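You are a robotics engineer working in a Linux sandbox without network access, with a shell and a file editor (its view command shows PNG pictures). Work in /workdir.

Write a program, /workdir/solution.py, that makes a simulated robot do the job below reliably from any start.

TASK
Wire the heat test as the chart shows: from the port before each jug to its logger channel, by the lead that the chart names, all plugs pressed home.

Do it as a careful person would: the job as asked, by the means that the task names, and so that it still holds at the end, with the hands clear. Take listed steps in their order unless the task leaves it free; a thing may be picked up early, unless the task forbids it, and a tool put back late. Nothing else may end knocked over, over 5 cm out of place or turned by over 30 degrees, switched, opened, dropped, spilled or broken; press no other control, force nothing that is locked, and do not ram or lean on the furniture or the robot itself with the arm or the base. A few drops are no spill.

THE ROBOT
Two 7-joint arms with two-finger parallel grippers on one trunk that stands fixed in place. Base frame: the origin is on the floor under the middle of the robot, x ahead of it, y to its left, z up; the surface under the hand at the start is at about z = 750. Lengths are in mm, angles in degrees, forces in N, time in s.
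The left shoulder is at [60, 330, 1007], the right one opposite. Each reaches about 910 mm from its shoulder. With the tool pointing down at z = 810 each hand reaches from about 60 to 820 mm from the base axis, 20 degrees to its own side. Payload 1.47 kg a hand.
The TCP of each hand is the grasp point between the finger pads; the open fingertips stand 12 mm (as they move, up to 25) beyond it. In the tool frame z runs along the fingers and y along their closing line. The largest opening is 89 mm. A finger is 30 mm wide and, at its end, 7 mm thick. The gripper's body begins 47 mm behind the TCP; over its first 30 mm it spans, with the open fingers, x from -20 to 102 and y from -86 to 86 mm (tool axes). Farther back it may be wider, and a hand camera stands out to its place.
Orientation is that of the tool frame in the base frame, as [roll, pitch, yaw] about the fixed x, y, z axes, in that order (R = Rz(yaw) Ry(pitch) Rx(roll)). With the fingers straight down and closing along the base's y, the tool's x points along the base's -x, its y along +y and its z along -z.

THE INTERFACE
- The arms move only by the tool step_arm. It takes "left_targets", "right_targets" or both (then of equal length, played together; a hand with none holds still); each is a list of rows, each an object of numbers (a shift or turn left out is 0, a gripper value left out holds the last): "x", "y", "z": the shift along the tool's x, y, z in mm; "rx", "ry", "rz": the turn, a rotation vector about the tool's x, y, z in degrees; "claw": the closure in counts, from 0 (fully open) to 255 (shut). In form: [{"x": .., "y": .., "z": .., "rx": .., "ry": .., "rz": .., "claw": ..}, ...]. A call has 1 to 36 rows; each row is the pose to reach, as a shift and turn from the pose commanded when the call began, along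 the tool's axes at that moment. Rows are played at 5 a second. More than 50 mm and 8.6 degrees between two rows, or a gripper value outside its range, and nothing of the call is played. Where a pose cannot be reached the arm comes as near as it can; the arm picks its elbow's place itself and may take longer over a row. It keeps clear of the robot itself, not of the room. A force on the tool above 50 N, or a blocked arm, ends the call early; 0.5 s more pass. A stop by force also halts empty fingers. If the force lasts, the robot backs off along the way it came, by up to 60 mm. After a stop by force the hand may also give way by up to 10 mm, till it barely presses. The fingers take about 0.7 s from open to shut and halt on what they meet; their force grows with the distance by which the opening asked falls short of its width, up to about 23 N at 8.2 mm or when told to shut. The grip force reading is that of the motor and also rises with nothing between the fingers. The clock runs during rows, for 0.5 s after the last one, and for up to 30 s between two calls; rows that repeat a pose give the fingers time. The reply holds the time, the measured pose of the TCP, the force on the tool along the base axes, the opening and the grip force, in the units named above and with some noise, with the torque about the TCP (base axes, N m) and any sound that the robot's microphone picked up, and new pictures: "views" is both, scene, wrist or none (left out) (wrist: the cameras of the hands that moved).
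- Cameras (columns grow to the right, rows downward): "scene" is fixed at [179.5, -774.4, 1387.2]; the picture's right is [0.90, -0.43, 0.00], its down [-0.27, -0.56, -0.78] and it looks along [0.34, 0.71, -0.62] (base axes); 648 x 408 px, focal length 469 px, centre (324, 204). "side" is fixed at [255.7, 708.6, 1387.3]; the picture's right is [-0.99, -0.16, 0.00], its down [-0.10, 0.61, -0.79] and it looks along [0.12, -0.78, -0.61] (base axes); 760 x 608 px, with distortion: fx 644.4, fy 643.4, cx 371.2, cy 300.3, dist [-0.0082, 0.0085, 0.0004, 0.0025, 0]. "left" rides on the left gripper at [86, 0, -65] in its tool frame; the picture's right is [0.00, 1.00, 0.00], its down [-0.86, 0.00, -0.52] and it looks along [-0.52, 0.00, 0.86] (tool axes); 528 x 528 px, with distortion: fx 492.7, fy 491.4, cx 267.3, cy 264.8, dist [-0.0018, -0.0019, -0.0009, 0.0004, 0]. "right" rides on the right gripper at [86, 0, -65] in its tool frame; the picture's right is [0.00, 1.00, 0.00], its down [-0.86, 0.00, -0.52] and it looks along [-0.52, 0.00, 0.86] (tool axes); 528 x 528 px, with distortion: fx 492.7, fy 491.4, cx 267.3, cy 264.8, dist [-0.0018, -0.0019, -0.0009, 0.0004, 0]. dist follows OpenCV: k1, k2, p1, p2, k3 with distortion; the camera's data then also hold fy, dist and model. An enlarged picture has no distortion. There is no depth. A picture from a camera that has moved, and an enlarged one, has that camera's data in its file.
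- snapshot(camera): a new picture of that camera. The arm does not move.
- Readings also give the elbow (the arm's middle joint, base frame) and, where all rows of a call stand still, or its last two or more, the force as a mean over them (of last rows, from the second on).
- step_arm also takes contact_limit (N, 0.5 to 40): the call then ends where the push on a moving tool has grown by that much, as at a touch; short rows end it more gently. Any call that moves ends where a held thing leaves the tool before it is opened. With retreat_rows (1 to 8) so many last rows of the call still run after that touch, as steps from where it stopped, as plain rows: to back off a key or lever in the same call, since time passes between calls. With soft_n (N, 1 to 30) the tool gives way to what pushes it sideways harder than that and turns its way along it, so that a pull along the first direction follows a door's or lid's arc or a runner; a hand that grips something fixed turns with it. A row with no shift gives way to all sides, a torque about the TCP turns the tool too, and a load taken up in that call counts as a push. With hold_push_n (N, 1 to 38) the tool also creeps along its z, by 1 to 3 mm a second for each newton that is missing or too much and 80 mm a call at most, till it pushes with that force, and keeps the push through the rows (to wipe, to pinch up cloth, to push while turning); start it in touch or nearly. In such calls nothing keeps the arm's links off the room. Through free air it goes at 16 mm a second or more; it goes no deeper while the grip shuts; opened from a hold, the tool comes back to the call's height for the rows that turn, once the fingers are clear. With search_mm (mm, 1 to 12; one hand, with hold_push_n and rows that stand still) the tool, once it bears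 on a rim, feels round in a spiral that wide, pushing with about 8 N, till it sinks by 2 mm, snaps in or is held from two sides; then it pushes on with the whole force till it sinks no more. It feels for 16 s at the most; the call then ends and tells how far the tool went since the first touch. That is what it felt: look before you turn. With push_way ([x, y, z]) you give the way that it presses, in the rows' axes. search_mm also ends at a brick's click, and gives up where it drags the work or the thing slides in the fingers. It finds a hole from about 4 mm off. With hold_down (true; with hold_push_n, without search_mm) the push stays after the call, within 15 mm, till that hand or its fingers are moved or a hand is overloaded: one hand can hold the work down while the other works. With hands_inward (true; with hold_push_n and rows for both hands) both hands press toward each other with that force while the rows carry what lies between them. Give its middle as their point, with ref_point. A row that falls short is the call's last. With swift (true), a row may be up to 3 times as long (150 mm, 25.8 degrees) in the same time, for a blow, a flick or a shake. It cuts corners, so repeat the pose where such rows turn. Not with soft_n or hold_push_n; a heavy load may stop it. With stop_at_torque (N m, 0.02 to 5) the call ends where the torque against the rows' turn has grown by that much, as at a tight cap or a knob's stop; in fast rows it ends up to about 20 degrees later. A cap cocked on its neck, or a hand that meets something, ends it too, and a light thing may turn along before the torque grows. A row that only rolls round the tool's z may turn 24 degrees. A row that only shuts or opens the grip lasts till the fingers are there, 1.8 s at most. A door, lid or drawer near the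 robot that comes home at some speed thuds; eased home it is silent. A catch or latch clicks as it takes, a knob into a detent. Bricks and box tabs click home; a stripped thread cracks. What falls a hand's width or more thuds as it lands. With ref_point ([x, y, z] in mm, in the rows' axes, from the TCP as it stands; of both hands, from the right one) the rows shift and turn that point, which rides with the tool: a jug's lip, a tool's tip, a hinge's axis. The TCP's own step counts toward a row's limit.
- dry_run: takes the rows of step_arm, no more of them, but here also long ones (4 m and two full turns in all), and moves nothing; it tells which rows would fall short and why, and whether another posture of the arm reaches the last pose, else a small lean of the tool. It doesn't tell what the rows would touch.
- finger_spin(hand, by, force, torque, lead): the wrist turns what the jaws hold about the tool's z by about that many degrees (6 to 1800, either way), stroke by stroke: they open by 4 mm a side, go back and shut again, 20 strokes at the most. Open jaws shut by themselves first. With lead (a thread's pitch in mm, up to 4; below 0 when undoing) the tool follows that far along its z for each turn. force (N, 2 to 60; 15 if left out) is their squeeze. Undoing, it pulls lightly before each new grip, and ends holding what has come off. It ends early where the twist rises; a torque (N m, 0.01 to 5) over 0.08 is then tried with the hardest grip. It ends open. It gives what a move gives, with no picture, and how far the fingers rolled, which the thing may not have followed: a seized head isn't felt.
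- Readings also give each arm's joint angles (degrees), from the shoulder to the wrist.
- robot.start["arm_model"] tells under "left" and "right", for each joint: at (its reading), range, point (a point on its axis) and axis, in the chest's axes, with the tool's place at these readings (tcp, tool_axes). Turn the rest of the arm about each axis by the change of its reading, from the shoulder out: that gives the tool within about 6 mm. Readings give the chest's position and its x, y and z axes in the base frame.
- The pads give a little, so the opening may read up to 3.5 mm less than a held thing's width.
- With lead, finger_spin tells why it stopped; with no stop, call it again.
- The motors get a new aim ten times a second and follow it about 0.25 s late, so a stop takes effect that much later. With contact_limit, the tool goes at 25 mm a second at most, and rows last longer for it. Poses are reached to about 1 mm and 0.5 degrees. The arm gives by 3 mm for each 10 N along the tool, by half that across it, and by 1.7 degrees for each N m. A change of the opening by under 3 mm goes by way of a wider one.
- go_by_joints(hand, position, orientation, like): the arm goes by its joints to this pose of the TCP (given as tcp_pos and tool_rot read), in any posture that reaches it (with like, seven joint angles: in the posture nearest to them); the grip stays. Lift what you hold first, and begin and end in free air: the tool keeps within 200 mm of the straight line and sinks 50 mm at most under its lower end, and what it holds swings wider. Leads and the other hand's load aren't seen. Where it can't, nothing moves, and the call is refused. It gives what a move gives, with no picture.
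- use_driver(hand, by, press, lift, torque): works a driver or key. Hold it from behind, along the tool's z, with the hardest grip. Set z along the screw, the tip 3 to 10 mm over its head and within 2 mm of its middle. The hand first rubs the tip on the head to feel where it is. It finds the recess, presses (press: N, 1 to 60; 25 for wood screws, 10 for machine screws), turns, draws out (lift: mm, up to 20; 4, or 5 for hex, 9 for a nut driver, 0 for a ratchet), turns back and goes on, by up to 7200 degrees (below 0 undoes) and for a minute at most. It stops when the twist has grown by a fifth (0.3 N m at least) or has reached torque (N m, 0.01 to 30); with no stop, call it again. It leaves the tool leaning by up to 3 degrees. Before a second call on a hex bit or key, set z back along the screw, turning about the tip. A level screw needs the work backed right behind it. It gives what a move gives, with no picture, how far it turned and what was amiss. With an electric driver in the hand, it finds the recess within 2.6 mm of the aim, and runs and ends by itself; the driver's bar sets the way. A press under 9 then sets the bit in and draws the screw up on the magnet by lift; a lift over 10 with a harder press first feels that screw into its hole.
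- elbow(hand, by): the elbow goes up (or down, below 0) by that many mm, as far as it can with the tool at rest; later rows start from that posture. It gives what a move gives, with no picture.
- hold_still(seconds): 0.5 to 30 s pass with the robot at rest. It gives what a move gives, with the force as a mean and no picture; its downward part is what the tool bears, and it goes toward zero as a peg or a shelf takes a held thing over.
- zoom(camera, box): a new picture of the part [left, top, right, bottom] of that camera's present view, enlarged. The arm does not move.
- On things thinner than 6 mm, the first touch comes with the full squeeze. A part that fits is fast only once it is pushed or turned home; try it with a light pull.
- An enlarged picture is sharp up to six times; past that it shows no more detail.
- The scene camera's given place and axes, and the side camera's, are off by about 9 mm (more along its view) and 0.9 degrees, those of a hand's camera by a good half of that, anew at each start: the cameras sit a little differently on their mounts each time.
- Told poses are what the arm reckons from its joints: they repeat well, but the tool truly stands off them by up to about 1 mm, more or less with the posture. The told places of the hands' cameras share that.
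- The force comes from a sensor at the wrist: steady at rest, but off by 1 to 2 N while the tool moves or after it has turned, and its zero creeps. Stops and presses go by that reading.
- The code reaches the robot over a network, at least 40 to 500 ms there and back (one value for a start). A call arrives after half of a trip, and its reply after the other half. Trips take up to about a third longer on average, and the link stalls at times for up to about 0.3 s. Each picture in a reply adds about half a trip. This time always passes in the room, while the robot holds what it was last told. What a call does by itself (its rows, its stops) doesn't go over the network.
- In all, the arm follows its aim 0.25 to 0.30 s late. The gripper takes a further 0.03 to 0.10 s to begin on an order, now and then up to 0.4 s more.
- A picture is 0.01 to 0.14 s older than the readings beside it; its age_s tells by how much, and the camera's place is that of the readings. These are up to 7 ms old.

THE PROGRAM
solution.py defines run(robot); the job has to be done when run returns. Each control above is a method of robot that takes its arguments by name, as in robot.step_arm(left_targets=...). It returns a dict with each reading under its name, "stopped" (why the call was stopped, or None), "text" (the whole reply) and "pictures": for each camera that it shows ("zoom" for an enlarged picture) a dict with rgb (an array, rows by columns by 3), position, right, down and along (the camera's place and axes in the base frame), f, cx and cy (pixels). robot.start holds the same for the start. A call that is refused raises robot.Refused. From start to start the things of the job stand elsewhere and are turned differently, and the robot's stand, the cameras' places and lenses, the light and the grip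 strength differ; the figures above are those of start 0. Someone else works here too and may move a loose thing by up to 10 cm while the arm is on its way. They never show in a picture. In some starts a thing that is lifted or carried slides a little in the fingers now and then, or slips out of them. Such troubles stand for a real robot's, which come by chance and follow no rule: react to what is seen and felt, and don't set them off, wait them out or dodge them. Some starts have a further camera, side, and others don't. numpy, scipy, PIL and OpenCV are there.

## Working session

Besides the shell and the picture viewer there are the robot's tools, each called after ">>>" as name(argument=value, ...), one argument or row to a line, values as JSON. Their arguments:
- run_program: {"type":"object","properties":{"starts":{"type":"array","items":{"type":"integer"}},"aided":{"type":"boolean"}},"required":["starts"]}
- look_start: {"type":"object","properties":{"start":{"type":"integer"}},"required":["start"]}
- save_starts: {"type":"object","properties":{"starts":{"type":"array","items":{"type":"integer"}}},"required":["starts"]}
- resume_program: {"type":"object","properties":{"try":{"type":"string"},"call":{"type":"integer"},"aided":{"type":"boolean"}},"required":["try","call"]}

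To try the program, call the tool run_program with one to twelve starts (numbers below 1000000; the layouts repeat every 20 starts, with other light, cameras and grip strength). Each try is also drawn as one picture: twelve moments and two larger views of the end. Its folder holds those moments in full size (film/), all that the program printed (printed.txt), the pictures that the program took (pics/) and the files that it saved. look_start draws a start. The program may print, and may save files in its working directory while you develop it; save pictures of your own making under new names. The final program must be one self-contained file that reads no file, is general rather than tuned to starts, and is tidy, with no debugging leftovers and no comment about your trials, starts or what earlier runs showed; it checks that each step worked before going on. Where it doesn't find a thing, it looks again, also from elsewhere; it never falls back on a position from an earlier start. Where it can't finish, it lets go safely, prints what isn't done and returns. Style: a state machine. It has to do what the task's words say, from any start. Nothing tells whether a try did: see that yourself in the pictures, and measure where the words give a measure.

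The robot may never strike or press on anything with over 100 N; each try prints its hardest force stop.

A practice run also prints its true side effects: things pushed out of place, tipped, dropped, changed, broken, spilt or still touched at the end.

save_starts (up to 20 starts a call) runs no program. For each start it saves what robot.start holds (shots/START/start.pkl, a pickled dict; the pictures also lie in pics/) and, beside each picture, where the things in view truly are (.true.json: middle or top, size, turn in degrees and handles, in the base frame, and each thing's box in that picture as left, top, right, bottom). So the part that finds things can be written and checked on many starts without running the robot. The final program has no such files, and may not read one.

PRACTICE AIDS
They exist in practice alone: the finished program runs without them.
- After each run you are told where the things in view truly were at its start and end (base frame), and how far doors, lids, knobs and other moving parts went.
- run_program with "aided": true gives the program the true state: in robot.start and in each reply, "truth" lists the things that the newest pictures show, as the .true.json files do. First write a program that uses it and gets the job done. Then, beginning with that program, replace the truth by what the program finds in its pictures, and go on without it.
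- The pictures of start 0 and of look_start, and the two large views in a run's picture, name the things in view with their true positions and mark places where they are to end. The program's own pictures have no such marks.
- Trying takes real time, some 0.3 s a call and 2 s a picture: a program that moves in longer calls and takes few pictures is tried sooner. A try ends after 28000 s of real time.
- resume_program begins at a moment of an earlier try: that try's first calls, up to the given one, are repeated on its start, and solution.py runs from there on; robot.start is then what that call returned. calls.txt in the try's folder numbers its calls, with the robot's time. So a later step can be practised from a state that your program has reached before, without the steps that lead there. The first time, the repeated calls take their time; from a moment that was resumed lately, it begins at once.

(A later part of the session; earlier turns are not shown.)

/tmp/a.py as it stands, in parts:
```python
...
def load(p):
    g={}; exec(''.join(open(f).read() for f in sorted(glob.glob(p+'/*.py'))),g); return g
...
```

>>> run_program(
  starts=[145,150,151,152,153,154,155,156,157,158,159,161],
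)

```text
start 145: the program ran to its end; ended at 805 s after 456 calls; force stops 1, the hardest at 50 N; side effects: none; picture: runs/047_start145/film.png
truly, at the start (base frame, mm): yellow lead middle [322.0, 109.0, 753.0]; yellow plug middle [381.0, 387.0, 757.0], turned -11.0 degrees; yellow plug middle [259.0, -169.0, 757.0], turned 172.0 degrees; white lead middle [285.0, -11.0, 753.0]; white plug middle [271.0, 272.0, 757.0], turned 3.0 degrees; white plug middle [291.0, -293.0, 757.0], turned 175.0 degrees; orange lead middle [336.0, 7.0, 753.0]; orange plug middle [324.0, 289.0, 757.0], turned 5.0 degrees; orange plug middle [331.0, -278.0, 757.0], turned 180.0 degrees; purple lead middle [384.0, -15.0, 753.0]; purple plug middle [375.0, 270.0, 757.0], turned 2.0 degrees; purple plug middle [388.0, -300.0, 757.0], turned -179.0 degrees
truly, at the end (base frame, mm): yellow lead middle [444.0, 103.0, 837.0]; yellow plug middle [439.0, 255.0, 793.0], turned -135.0 degrees; yellow plug middle [467.0, 25.0, 809.0], turned -68.0 degrees; white lead middle [419.0, 6.0, 807.0]; white plug middle [439.0, 145.0, 793.0], turned -25.0 degrees; white plug middle [467.0, -65.0, 809.0], turned -159.0 degrees; orange lead middle [423.0, -32.0, 809.0]; orange plug middle [467.0, 55.0, 809.0], turned -6.0 degrees; orange plug middle [439.0, -185.0, 793.0], turned 149.0 degrees; purple lead middle [507.0, -149.0, 818.0]; purple plug middle [467.0, -35.0, 809.0], turned -18.0 degrees; purple plug middle [439.0, -295.0, 793.0], turned 176.0 degrees; brass guide bush middle [540.0, 660.0, 763.0], turned -90.0 degrees; grey spacer middle [520.0, 790.0, 772.0], turned -90.0 degrees; brass guide bush middle [600.0, 660.0, 763.0], turned -90.0 degrees; grey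 spacer middle [595.0, 790.0, 772.0], turned -90.0 degrees

start 150: the program ran to its end; ended at 756 s after 421 calls; force stops 0; side effects: none; picture: runs/047_start150/film.png
truly, at the start (base frame, mm): yellow lead middle [388.0, -65.0, 753.0]; yellow plug middle [381.0, 220.0, 757.0], turned 1.0 degrees; yellow plug middle [391.0, -350.0, 757.0], turned -180.0 degrees; white lead middle [445.0, -47.0, 753.0]; white plug middle [438.0, 237.0, 757.0], turned 1.0 degrees; white plug middle [447.0, -332.0, 757.0], turned -180.0 degrees; orange lead middle [482.0, -62.0, 753.0]; orange plug middle [480.0, 223.0, 757.0], turned 1.0 degrees; orange plug middle [480.0, -347.0, 757.0], turned 179.0 degrees; purple lead middle [516.0, -70.0, 753.0]; purple plug middle [513.0, 215.0, 757.0], turned 1.0 degrees; purple plug middle [514.0, -355.0, 757.0], turned 180.0 degrees
truly, at the end (base frame, mm): yellow lead middle [586.0, 65.0, 821.0]; yellow plug middle [589.0, 205.0, 793.0], turned -25.0 degrees; yellow plug middle [617.0, -25.0, 809.0], turned -175.0 degrees; white lead middle [581.0, -39.0, 814.0]; white plug middle [589.0, 95.0, 793.0], turned -24.0 degrees; white plug middle [617.0, -115.0, 809.0], turned 167.0 degrees; orange lead middle [635.0, -95.0, 856.0]; orange plug middle [617.0, 5.0, 809.0], turned -5.0 degrees; orange plug middle [589.0, -235.0, 793.0], turned 152.0 degrees; purple lead middle [657.0, -204.0, 813.0]; purple plug middle [617.0, -85.0, 809.0], turned -42.0 degrees; purple plug middle [589.0, -345.0, 793.0], turned 150.0 degrees; brass guide bush middle [690.0, 610.0, 763.0], turned -90.0 degrees

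start 151: the program ran to its end; ended at 750 s after 409 calls; force stops 0; side effects: none; picture: runs/047_start151/film.png
truly, at the start (base frame, mm): yellow lead middle [430.0, 53.0, 753.0]; yellow plug middle [440.0, 337.0, 757.0], turned 179.0 degrees; yellow plug middle [427.0, -232.0, 757.0], turned 7.0 degrees; white lead middle [413.0, -54.0, 753.0]; white plug middle [427.0, 228.0, 757.0], turned 0.0 degrees; white plug middle [387.0, -336.0, 757.0], turned 175.0 degrees; orange lead middle [468.0, -37.0, 753.0]; orange plug middle [470.0, 248.0, 757.0], turned 0.0 degrees; orange plug middle [461.0, -322.0, 757.0], turned 179.0 degrees; purple lead middle [524.0, -9.0, 753.0]; purple plug middle [527.0, 276.0, 757.0], turned -1.0 degrees; purple plug middle [516.0, -294.0, 757.0], turned 178.0 degrees
truly, at the end (base frame, mm): yellow lead middle [573.0, 100.0, 804.0]; yellow plug middle [589.0, 255.0, 793.0], turned 137.0 degrees; yellow plug middle [617.0, 25.0, 809.0], turned 50.0 degrees; white lead middle [576.0, 6.0, 811.0]; white plug middle [589.0, 145.0, 793.0], turned -26.0 degrees; white plug middle [617.0, -65.0, 809.0], turned -173.0 degrees; orange lead middle [579.0, -33.0, 807.0]; orange plug middle [617.0, 55.0, 809.0], turned -32.0 degrees; orange plug middle [589.0, -185.0, 793.0], turned 150.0 degrees; purple lead middle [657.0, -153.0, 816.0]; purple plug middle [617.0, -35.0, 809.0], turned -17.0 degrees; purple plug middle [589.0, -295.0, 793.0], turned 150.0 degrees; brass guide bush middle [690.0, 660.0, 763.0], turned -90.0 degrees; grey spacer middle [670.0, 790.0, 772.0], turned -90.0 degrees

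start 152: the program ran to its end; ended at 710 s after 394 calls; force stops 0; side effects: none; picture: runs/047_start152/film.png
truly, at the start (base frame, mm): yellow lead middle [323.0, 199.0, 753.0]; yellow plug middle [314.0, 483.0, 757.0], turned -179.0 degrees; yellow plug middle [326.0, -85.0, 758.0], turned -15.0 degrees; white lead middle [332.0, 55.0, 753.0]; white plug middle [333.0, 338.0, 757.0], turned 0.0 degrees; white plug middle [325.0, -229.0, 757.0], turned 177.0 degrees; orange lead middle [405.0, 172.0, 754.0]; orange plug middle [435.0, 456.0, 757.0], turned -8.0 degrees; orange plug middle [371.0, -110.0, 757.0], turned 174.0 degrees; purple lead middle [398.0, 112.0, 753.0]; purple plug middle [378.0, 396.0, 757.0], turned 3.0 degrees; purple plug middle [418.0, -171.0, 757.0], turned -177.0 degrees
truly, at the end (base frame, mm): yellow lead middle [478.0, 208.0, 810.0]; yellow plug middle [489.0, 355.0, 793.0], turned -23.0 degrees; yellow plug middle [517.0, 125.0, 809.0], turned -177.0 degrees; white lead middle [466.0, 96.0, 803.0]; white plug middle [489.0, 245.0, 793.0], turned -23.0 degrees; white plug middle [517.0, 35.0, 809.0], turned -159.0 degrees; orange lead middle [473.0, 63.0, 806.0]; orange plug middle [517.0, 155.0, 809.0], turned -7.0 degrees; orange plug middle [489.0, -85.0, 793.0], turned 149.0 degrees; purple lead middle [559.0, -44.0, 817.0]; purple plug middle [517.0, 65.0, 809.0], turned -4.0 degrees; purple plug middle [489.0, -195.0, 793.0], turned 160.0 degrees; brass guide bush middle [590.0, 760.0, 763.0], turned -90.0 degrees; brass guide bush middle [650.0, 760.0, 763.0], turned -90.0 degrees

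start 153: the program ran to its end; ended at 754 s after 387 calls; force stops 0; side effects: none; picture: runs/047_start153/film.png
truly, at the start (base frame, mm): yellow lead middle [346.0, 74.0, 753.0]; yellow plug middle [346.0, 359.0, 757.0], turned 0.0 degrees; yellow plug middle [342.0, -211.0, 757.0], turned 179.0 degrees; white lead middle [387.0, 11.0, 753.0]; white plug middle [381.0, 296.0, 757.0], turned 1.0 degrees; white plug middle [388.0, -274.0, 757.0], turned -180.0 degrees; orange lead middle [422.0, 73.0, 753.0]; orange plug middle [416.0, 358.0, 757.0], turned 1.0 degrees; orange plug middle [424.0, -212.0, 757.0], turned -180.0 degrees; purple lead middle [475.0, 48.0, 753.0]; purple plug middle [481.0, 333.0, 757.0], turned -1.0 degrees; purple plug middle [465.0, -237.0, 757.0], turned 178.0 degrees
truly, at the end (base frame, mm): yellow lead middle [536.0, 166.0, 821.0]; yellow plug middle [539.0, 305.0, 793.0], turned -23.0 degrees; yellow plug middle [567.0, 75.0, 809.0], turned -175.0 degrees; white lead middle [531.0, 60.0, 814.0]; white plug middle [539.0, 195.0, 793.0], turned -22.0 degrees; white plug middle [567.0, -15.0, 809.0], turned 168.0 degrees; orange lead middle [593.0, 23.0, 864.0]; orange plug middle [567.0, 105.0, 809.0], turned 13.0 degrees; orange plug middle [539.0, -135.0, 793.0], turned 150.0 degrees; purple lead middle [607.0, -103.0, 816.0]; purple plug middle [567.0, 15.0, 809.0], turned -17.0 degrees; purple plug middle [539.0, -245.0, 793.0], turned 149.0 degrees; brass guide bush middle [640.0, 710.0, 763.0], turned -90.0 degrees; grey spacer middle [620.0, 840.0, 772.0], turned -90.0 degrees; brass guide bush middle [700.0, 710.0, 763.0], turned -90.0 degrees

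start 154: the program ran to its end; ended at 819 s after 419 calls; force stops 0; side effects: none; picture: runs/047_start154/film.png
truly, at the start (base frame, mm): yellow lead middle [392.0, 64.0, 753.0]; yellow plug middle [389.0, 348.0, 757.0], turned 1.0 degrees; yellow plug middle [391.0, -221.0, 757.0], turned 180.0 degrees; white lead middle [436.0, -59.0, 753.0]; white plug middle [429.0, 226.0, 757.0], turned 2.0 degrees; white plug middle [439.0, -344.0, 757.0], turned -180.0 degrees; orange lead middle [474.0, 40.0, 753.0]; orange plug middle [477.0, 325.0, 757.0], turned 0.0 degrees; orange plug middle [467.0, -245.0, 757.0], turned 178.0 degrees; purple lead middle [537.0, -70.0, 753.0]; purple plug middle [536.0, 215.0, 757.0], turned 0.0 degrees; purple plug middle [533.0, -355.0, 757.0], turned 179.0 degrees
truly, at the end (base frame, mm): yellow lead middle [585.0, 115.0, 821.0]; yellow plug middle [589.0, 255.0, 793.0], turned -22.0 degrees; yellow plug middle [617.0, 25.0, 809.0], turned -174.0 degrees; white lead middle [582.0, 11.0, 814.0]; white plug middle [589.0, 145.0, 793.0], turned -23.0 degrees; white plug middle [617.0, -65.0, 809.0], turned 170.0 degrees; orange lead middle [634.0, -41.0, 855.0]; orange plug middle [617.0, 55.0, 809.0], turned 12.0 degrees; orange plug middle [589.0, -185.0, 793.0], turned 148.0 degrees; purple lead middle [658.0, -152.0, 815.0]; purple plug middle [617.0, -35.0, 809.0], turned -17.0 degrees; purple plug middle [589.0, -295.0, 793.0], turned 152.0 degrees; brass guide bush middle [690.0, 660.0, 763.0], turned -90.0 degrees; grey spacer middle [670.0, 790.0, 772.0], turned -90.0 degrees

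start 155: the program ran to its end; ended at 709 s after 410 calls; force stops 0; side effects: none; picture: runs/047_start155/film.png
truly, at the start (base frame, mm): yellow lead middle [287.0, 77.0, 753.0]; yellow plug middle [291.0, 362.0, 757.0], turned -1.0 degrees; yellow plug middle [278.0, -208.0, 757.0], turned 178.0 degrees; white lead middle [325.0, 91.0, 753.0]; white plug middle [331.0, 376.0, 757.0], turned -1.0 degrees; white plug middle [315.0, -194.0, 757.0], turned 178.0 degrees; orange lead middle [427.0, 179.0, 753.0]; orange plug middle [425.0, 453.0, 757.0], turned -169.0 degrees; orange plug middle [391.0, -93.0, 758.0], turned -31.0 degrees; purple lead middle [434.0, 32.0, 756.0]; purple plug middle [395.0, 286.0, 757.0], turned 35.0 degrees; purple plug middle [416.0, -246.0, 757.0], turned 179.0 degrees
truly, at the end (base frame, mm): yellow lead middle [488.0, 215.0, 818.0]; yellow plug middle [489.0, 355.0, 793.0], turned -22.0 degrees; yellow plug middle [517.0, 125.0, 809.0], turned -174.0 degrees; white lead middle [473.0, 109.0, 811.0]; white plug middle [489.0, 245.0, 793.0], turned -23.0 degrees; white plug middle [517.0, 35.0, 809.0], turned -174.0 degrees; orange lead middle [489.0, 50.0, 814.0]; orange plug middle [517.0, 155.0, 809.0], turned -11.0 degrees; orange plug middle [489.0, -85.0, 793.0], turned 114.0 degrees; purple lead middle [504.0, -44.0, 808.0]; purple plug middle [517.0, 65.0, 809.0], turned -23.0 degrees; purple plug middle [489.0, -195.0, 793.0], turned 166.0 degrees

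start 156: the program ran to its end; ended at 729 s after 403 calls; force stops 0; side effects: none; picture: runs/047_start156/film.png
truly, at the start (base frame, mm): yellow lead middle [405.0, -52.0, 753.0]; yellow plug middle [404.0, 233.0, 757.0], turned 0.0 degrees; yellow plug middle [401.0, -337.0, 757.0], turned 179.0 degrees; white lead middle [426.0, 77.0, 753.0]; white plug middle [427.0, 362.0, 757.0], turned 0.0 degrees; white plug middle [420.0, -208.0, 757.0], turned 179.0 degrees; orange lead middle [479.0, -23.0, 753.0]; orange plug middle [482.0, 262.0, 757.0], turned -1.0 degrees; orange plug middle [471.0, -308.0, 757.0], turned 178.0 degrees; purple lead middle [525.0, -16.0, 753.0]; purple plug middle [525.0, 269.0, 757.0], turned 0.0 degrees; purple plug middle [521.0, -301.0, 757.0], turned 179.0 degrees
truly, at the end (base frame, mm): yellow lead middle [587.0, 115.0, 821.0]; yellow plug middle [589.0, 255.0, 793.0], turned -24.0 degrees; yellow plug middle [617.0, 25.0, 809.0], turned -174.0 degrees; white lead middle [585.0, 17.0, 815.0]; white plug middle [589.0, 145.0, 793.0], turned -25.0 degrees; white plug middle [617.0, -65.0, 809.0], turned -174.0 degrees; orange lead middle [634.0, -50.0, 852.0]; orange plug middle [617.0, 55.0, 809.0], turned 12.0 degrees; orange plug middle [589.0, -185.0, 793.0], turned 149.0 degrees; purple lead middle [657.0, -153.0, 815.0]; purple plug middle [617.0, -35.0, 809.0], turned -17.0 degrees; purple plug middle [589.0, -295.0, 793.0], turned 149.0 degrees; brass guide bush middle [690.0, 660.0, 763.0], turned -90.0 degrees; grey spacer middle [670.0, 790.0, 772.0], turned -90.0 degrees

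start 157: the program ran to its end; ended at 754 s after 390 calls; force stops 0; side effects: none; picture: runs/047_start157/film.png
truly, at the start (base frame, mm): yellow lead middle [254.0, -48.0, 753.0]; yellow plug middle [241.0, 237.0, 757.0], turned 3.0 degrees; yellow plug middle [262.0, -332.0, 757.0], turned -178.0 degrees; white lead middle [288.0, -165.0, 753.0]; white plug middle [289.0, 120.0, 757.0], turned 0.0 degrees; white plug middle [283.0, -450.0, 757.0], turned 179.0 degrees; orange lead middle [339.0, -1.0, 753.0]; orange plug middle [344.0, 284.0, 757.0], turned -1.0 degrees; orange plug middle [329.0, -286.0, 757.0], turned 178.0 degrees; purple lead middle [353.0, -162.0, 753.0]; purple plug middle [372.0, 122.0, 757.0], turned -4.0 degrees; purple plug middle [329.0, -446.0, 757.0], turned 175.0 degrees; wiring chart middle [781.0, -130.0, 926.0], turned -92.0 degrees
truly, at the end (base frame, mm): yellow lead middle [435.0, 15.0, 821.0]; yellow plug middle [439.0, 155.0, 793.0], turned -22.0 degrees; yellow plug middle [467.0, -75.0, 809.0], turned -174.0 degrees; white lead middle [431.0, -89.0, 814.0]; white plug middle [439.0, 45.0, 793.0], turned -23.0 degrees; white plug middle [467.0, -165.0, 809.0], turned 168.0 degrees; orange lead middle [484.0, -136.0, 857.0]; orange plug middle [467.0, -45.0, 809.0], turned -3.0 degrees; orange plug middle [439.0, -285.0, 793.0], turned 165.0 degrees; purple lead middle [507.0, -253.0, 815.0]; purple plug middle [467.0, -135.0, 809.0], turned -20.0 degrees; purple plug middle [439.0, -395.0, 793.0], turned 150.0 degrees

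start 158: the program ran to its end; ended at 958 s after 517 calls; force stops 0; side effects: none; picture: runs/047_start158/film.png
truly, at the start (base frame, mm): yellow lead middle [327.0, 9.0, 753.0]; yellow plug middle [321.0, 293.0, 757.0], turned 1.0 degrees; yellow plug middle [327.0, -276.0, 757.0], turned -180.0 degrees; white lead middle [392.0, -23.0, 754.0]; white plug middle [384.0, 260.0, 757.0], turned 180.0 degrees; white plug middle [471.0, -285.0, 758.0], turned 33.0 degrees; orange lead middle [401.0, -122.0, 753.0]; orange plug middle [434.0, 161.0, 757.0], turned -7.0 degrees; orange plug middle [361.0, -404.0, 757.0], turned 172.0 degrees; purple lead middle [465.0, -30.0, 753.0]; purple plug middle [479.0, 255.0, 757.0], turned -3.0 degrees; purple plug middle [447.0, -314.0, 757.0], turned 176.0 degrees
truly, at the end (base frame, mm): yellow lead middle [539.0, 65.0, 821.0]; yellow plug middle [539.0, 205.0, 793.0], turned -23.0 degrees; yellow plug middle [567.0, -25.0, 809.0], turned -175.0 degrees; white lead middle [549.0, -42.0, 823.0]; white plug middle [539.0, 95.0, 793.0], turned 69.0 degrees; white plug middle [567.0, -115.0, 809.0], turned 95.0 degrees; orange lead middle [619.0, -80.0, 862.0]; orange plug middle [567.0, 5.0, 809.0], turned 17.0 degrees; orange plug middle [539.0, -235.0, 793.0], turned 150.0 degrees; purple lead middle [556.0, -200.0, 807.0]; purple plug middle [567.0, -85.0, 809.0], turned -34.0 degrees; purple plug middle [539.0, -345.0, 793.0], turned 164.0 degrees; grey spacer middle [620.0, 740.0, 772.0], turned -90.0 degrees; brass guide bush middle [640.0, 610.0, 763.0], turned -90.0 degrees; grey spacer middle [695.0, 740.0, 772.0], turned -90.0 degrees; brass guide bush middle [700.0, 610.0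, 763.0], turned -90.0 degrees

start 159: the program ran to its end; ended at 811 s after 452 calls; force stops 0; side effects: none; picture: runs/047_start159/film.png
truly, at the start (base frame, mm): yellow lead middle [371.0, 106.0, 753.0]; yellow plug middle [389.0, 390.0, 757.0], turned -3.0 degrees; yellow plug middle [347.0, -178.0, 757.0], turned 175.0 degrees; white lead middle [374.0, -31.0, 753.0]; white plug middle [341.0, 250.0, 757.0], turned -161.0 degrees; white plug middle [373.0, -316.0, 757.0], turned -1.0 degrees; orange lead middle [417.0, -5.0, 753.0]; orange plug middle [422.0, 280.0, 757.0], turned -1.0 degrees; orange plug middle [407.0, -290.0, 757.0], turned 178.0 degrees; purple lead middle [477.0, 32.0, 753.0]; purple plug middle [479.0, 317.0, 757.0], turned 0.0 degrees; purple plug middle [471.0, -253.0, 757.0], turned 179.0 degrees
truly, at the end (base frame, mm): yellow lead middle [536.0, 117.0, 822.0]; yellow plug middle [539.0, 255.0, 793.0], turned -23.0 degrees; yellow plug middle [567.0, 25.0, 809.0], turned -176.0 degrees; white lead middle [541.0, 1.0, 821.0]; white plug middle [539.0, 145.0, 793.0], turned -42.0 degrees; white plug middle [567.0, -65.0, 809.0], turned -176.0 degrees; orange lead middle [588.0, -46.0, 847.0]; orange plug middle [567.0, 55.0, 809.0], turned 13.0 degrees; orange plug middle [539.0, -185.0, 793.0], turned 148.0 degrees; purple lead middle [606.0, -153.0, 815.0]; purple plug middle [567.0, -35.0, 809.0], turned -18.0 degrees; purple plug middle [539.0, -295.0, 793.0], turned 149.0 degrees; brass guide bush middle [640.0, 660.0, 763.0], turned -90.0 degrees; grey spacer middle [620.0, 790.0, 772.0], turned -90.0 degrees; brass guide bush middle [700.0, 660.0, 763.0], turned -90.0 degrees

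start 161: the program ran to its end; ended at 745 s after 395 calls; force stops 0; side effects: none; picture: runs/047_start161/film.png
truly, at the start (base frame, mm): yellow lead middle [405.0, 148.0, 753.0]; yellow plug middle [407.0, 432.0, 757.0], turned 178.0 degrees; yellow plug middle [416.0, -135.0, 758.0], turned -5.0 degrees; white lead middle [438.0, -5.0, 754.0]; white plug middle [515.0, 263.0, 757.0], turned 157.0 degrees; white plug middle [429.0, -286.0, 757.0], turned 1.0 degrees; orange lead middle [489.0, 116.0, 753.0]; orange plug middle [497.0, 401.0, 757.0], turned -2.0 degrees; orange plug middle [476.0, -169.0, 757.0], turned 177.0 degrees; purple lead middle [523.0, -10.0, 753.0]; purple plug middle [533.0, 274.0, 757.0], turned 177.0 degrees; purple plug middle [513.0, -295.0, 757.0], turned -2.0 degrees
truly, at the end (base frame, mm): yellow lead middle [587.0, 155.0, 839.0]; yellow plug middle [589.0, 305.0, 793.0], turned -164.0 degrees; yellow plug middle [617.0, 75.0, 810.0], turned -49.0 degrees; white lead middle [563.0, 44.0, 804.0]; white plug middle [589.0, 195.0, 793.0], turned -60.0 degrees; white plug middle [617.0, -15.0, 810.0], turned -158.0 degrees; orange lead middle [570.0, 16.0, 806.0]; orange plug middle [617.0, 105.0, 809.0], turned -20.0 degrees; orange plug middle [589.0, -135.0, 793.0], turned 151.0 degrees; purple lead middle [656.0, -103.0, 815.0]; purple plug middle [617.0, 15.0, 809.0], turned -35.0 degrees; purple plug middle [589.0, -245.0, 793.0], turned 169.0 degrees; brass guide bush middle [690.0, 710.0, 763.0], turned -90.0 degrees
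```

```bash
cd /workdir && cp solution.py solution_047.py && rm -rf parts_047 && cp -r parts parts_047 && for d in runs/047_*; do echo "$d: [$(cat $d/printed.txt)] zooms $(grep -c zoom $d/calls.txt) $(cmp $d/solution.py solution.py && echo same)"; done; ls runs/047_start161/film; grep -n -i "open(\|pickle\|imwrite\|truth\|debug\|todo\|print(" solution.py; python3 -m pyflakes solution.py 2>&1 | head; grep -n -i "start [0-9]\|trial\|earlier run" solution.py
```

```text
runs/047_start145: [] zooms 12 same
runs/047_start150: [] zooms 10 same
runs/047_start151: [] zooms 12 same
runs/047_start152: [] zooms 10 same
runs/047_start153: [] zooms 8 same
runs/047_start154: [] zooms 9 same
runs/047_start155: [] zooms 9 same
runs/047_start156: [] zooms 12 same
runs/047_start157: [] zooms 9 same
runs/047_start158: [] zooms 10 same
runs/047_start159: [] zooms 10 same
runs/047_start161: [] zooms 10 same
00_0s.png
01_28s.png
02_52s.png
03_115s.png
04_145s.png
05_186s.png
06_241s.png
07_300s.png
08_381s.png
09_494s.png
10_618s.png
11_745s.png
1449:            print("Not done: the board was not found or the chart not read.")
1453:                print(f"Not done: the {colour} lead is not home in {place}.")
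python3.13: No module named pyflakes
```

View /workdir/runs/047_start161/film.png

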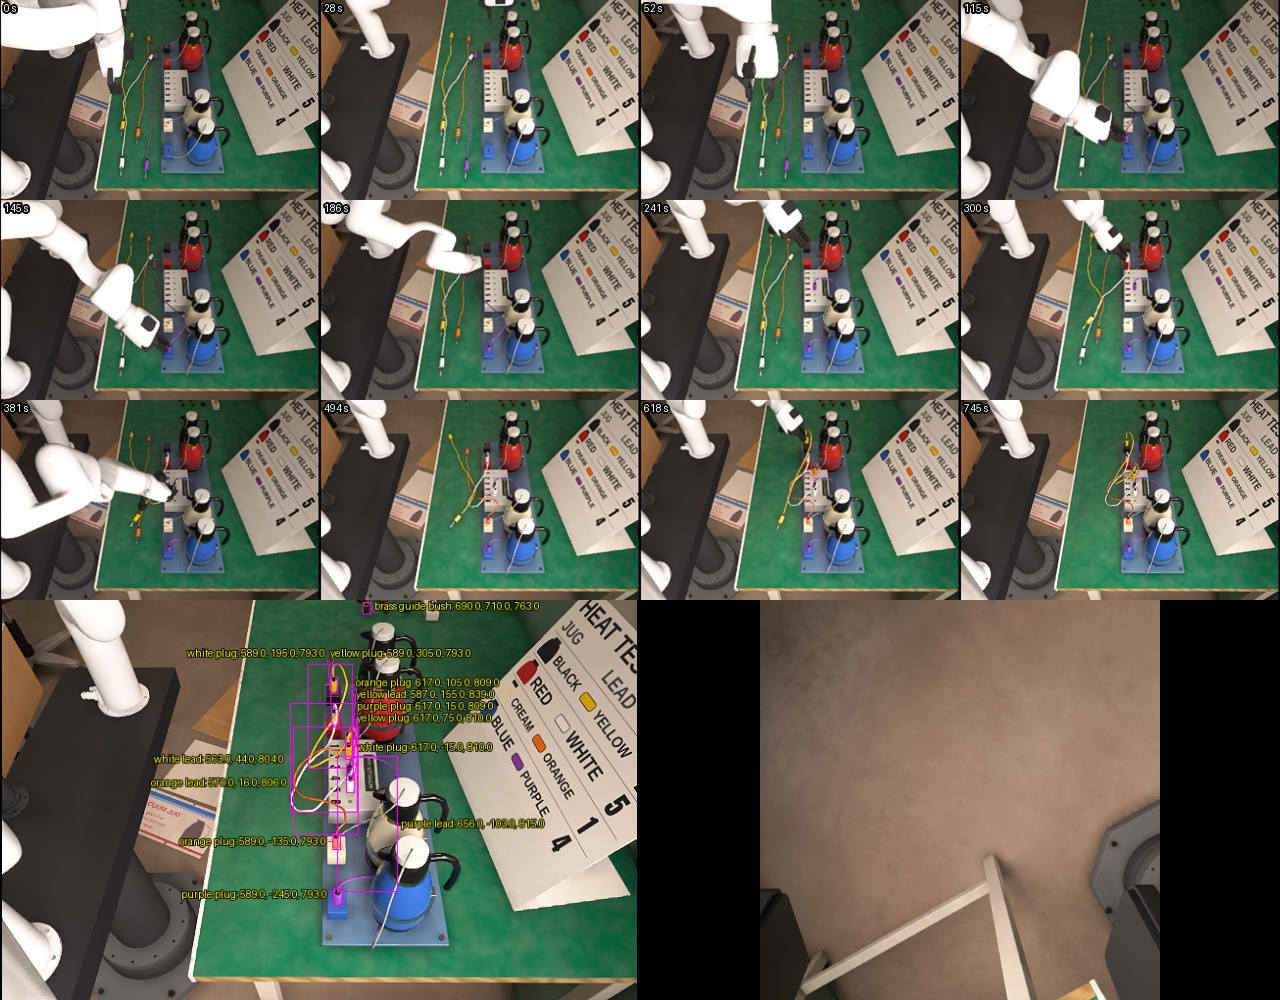

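```bash
cd /workdir && python3 - <<'EOF'
import glob,json,re
for d in sorted(glob.glob('runs/047_*')):
    C=[l.split() for l in open(d+'/calls.txt')]
    P=[f for f in sorted(glob.glob(d+'/pics/*.json')) if '/000_' not in f and 'true' not in f]
    shots=[i for i,c in enumerate(C) if c[3] in('snapshot','zoom')]
    assert len(P)==len(shots),(len(P),len(shots))
    J=[json.load(open(f)) for f in P]; seq=''; odd=[]
    for k,(i,j) in enumerate(zip(shots,J)):
        if C[i][3]=='zoom': seq+='z'
        elif j['position'][2]<960 and all(c[3]=='step_arm' for c in C[i+1:i+5]) and C[i-1][3]==C[i-2][3]=='step_arm' and C[i-3][3]=='dry_run':
            seq+=' A'
            if C[shots[k+1]][3]!='zoom':
                odd.append((P[k].split('/')[-1][:3],' '.join(c[3][0]+'%.0f'%(float(c[1])-float(b[1])) for b,c in zip(C[i:shots[k+1]],C[i+1:shots[k+1]+1]))))
    print(d[9:],seq)
    for o in odd: print('     ',*o)
EOF
```

```text
start145  Az Az Az Az Az Az Az Azzzzz
start150  Az A Az Az Azzz Az Az Az Az
      115 s3 s1 s2 s2 s3 d0 s4 s3 s1 s11 g2 d0 s2 s0
start151  Azz Az Az Azzz Azz Az Az Az
start152  Az Az Az Az Az Az Az Azzz
start153  Az Az Az Az Az Az Az Az
start154  A Az Az Az Az Azz Az Az Az
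      061 s3 s1 s2 s1 s3 d0 s5 s3 s1 s11 g2 d0 s1 s0
start155  Az Az Az Azz A Az Az Az Az
      254 s3 s1 s2 s1 s3 d0 s7 s3 s1 s11 g1 d0 s2 s0
start156  Azz Az Az Az Azz Az Az Azzz
start157  Az Az Az Az Azz Az Az Az
start158  Azz Az Az A Az Azz Az Az Az
      213 s3 s1 s2 s1 s3 d0 s7 s3 s1 s11 g2 d0 s1 s0
start159  A Azz Az Az Az Azz Az Az Az
      060 s3 s1 s2 s1 s3 d0 s5 s3 s1 s11 g2 d0 s1 s0
start161  Azz Az Az Az Azz Az Az Az
```

```bash
cd /workdir && python3 - <<'EOF'
import glob,cv2,numpy as np
ims=[]
for d in sorted(glob.glob('runs/047_*')):
    im=cv2.imread(sorted(glob.glob(d+'/film/*.png'))[-1]); h,w=im.shape[:2]
    im=cv2.resize(im[0:h,int(w*.28):int(w*.85)],(420,464),interpolation=cv2.INTER_CUBIC); cv2.putText(im,d[-3:],(5,22),0,.7,(255,255,255),2); ims.append(im)
cv2.imwrite('v/end047.png',np.vstack([np.hstack(ims[i:i+4]) for i in (0,4,8)]))
EOF
md5sum solution.py solution_047.py
```

```text
edaab7da18f5a845d0d890e5adcb7042  solution.py
edaab7da18f5a845d0d890e5adcb7042  solution_047.py
```

View /workdir/v/end047.png

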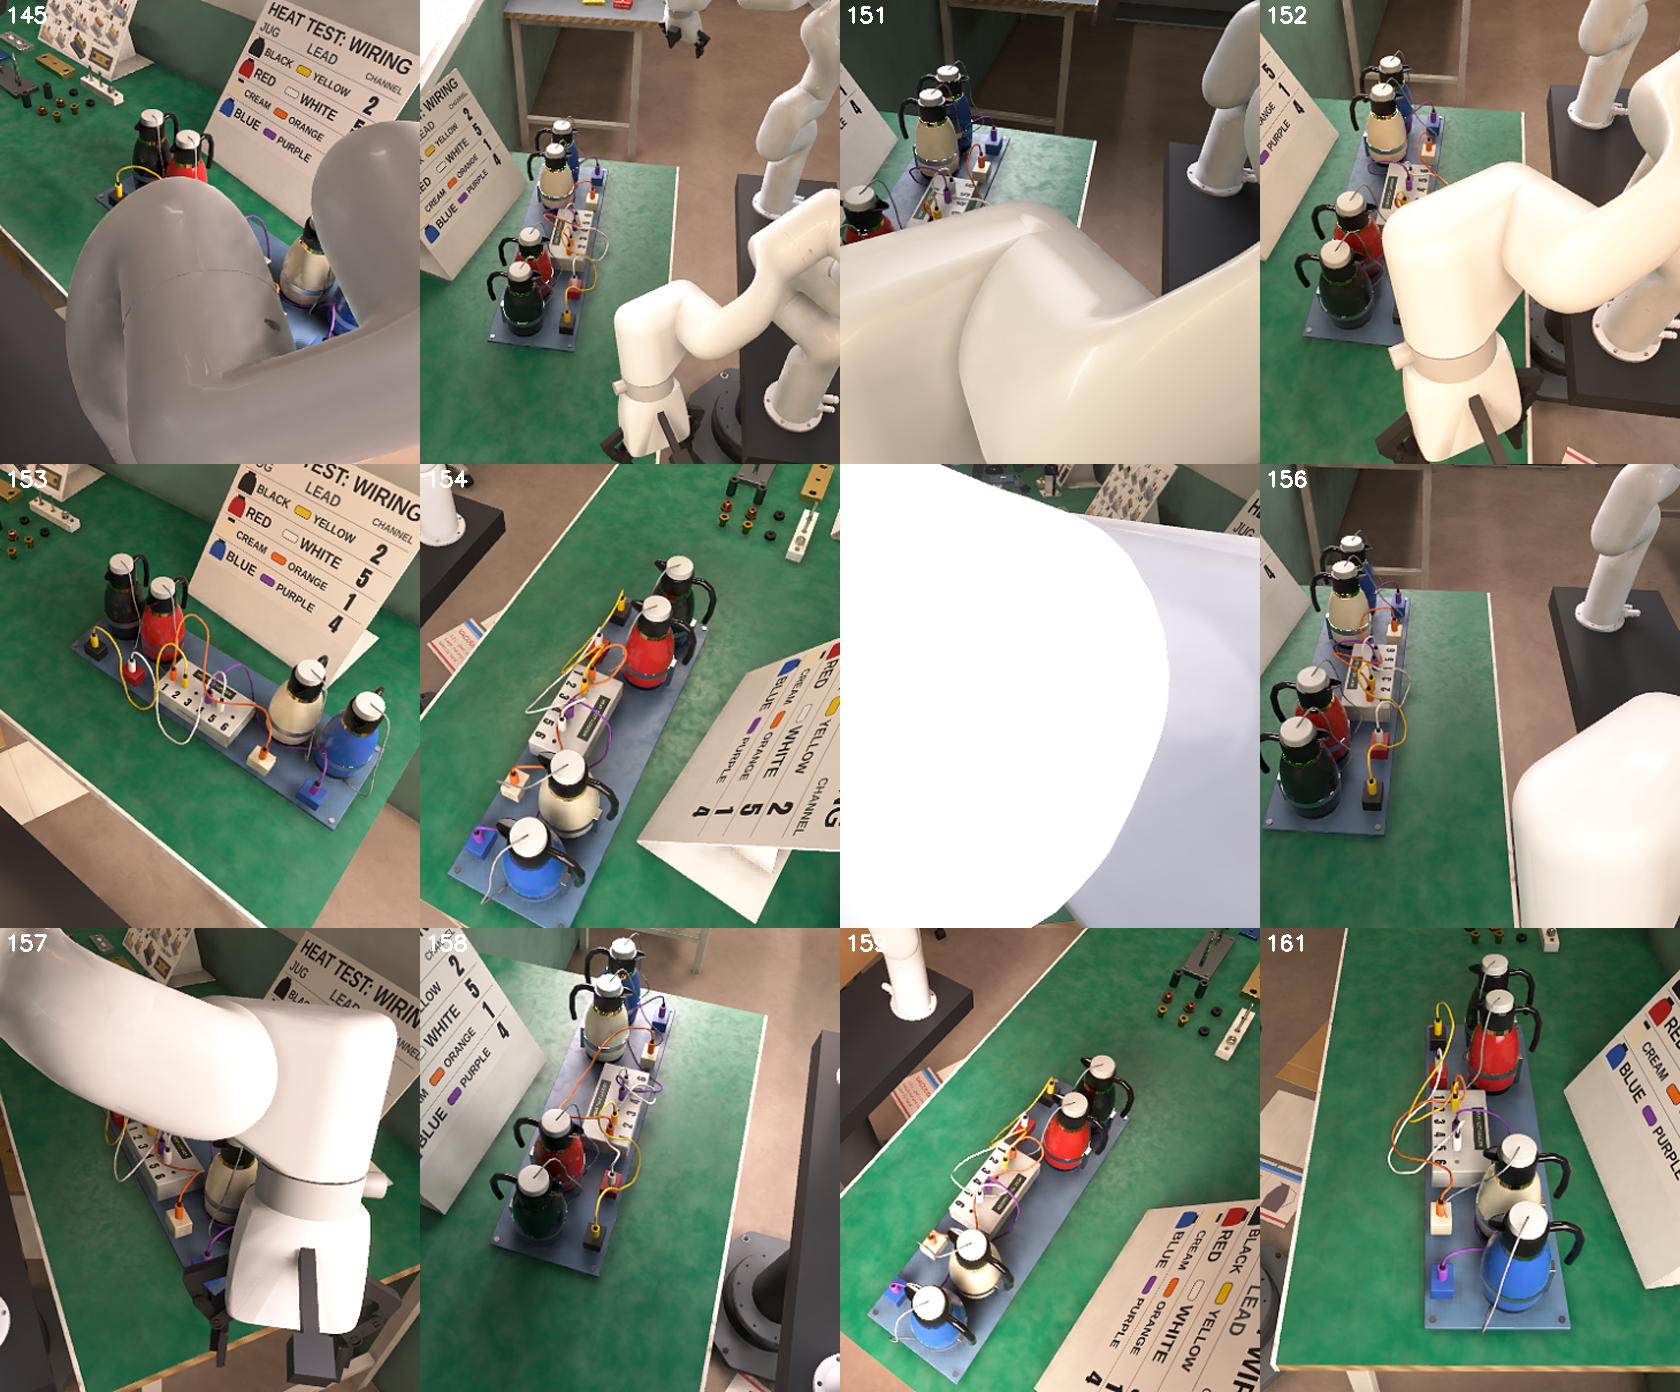

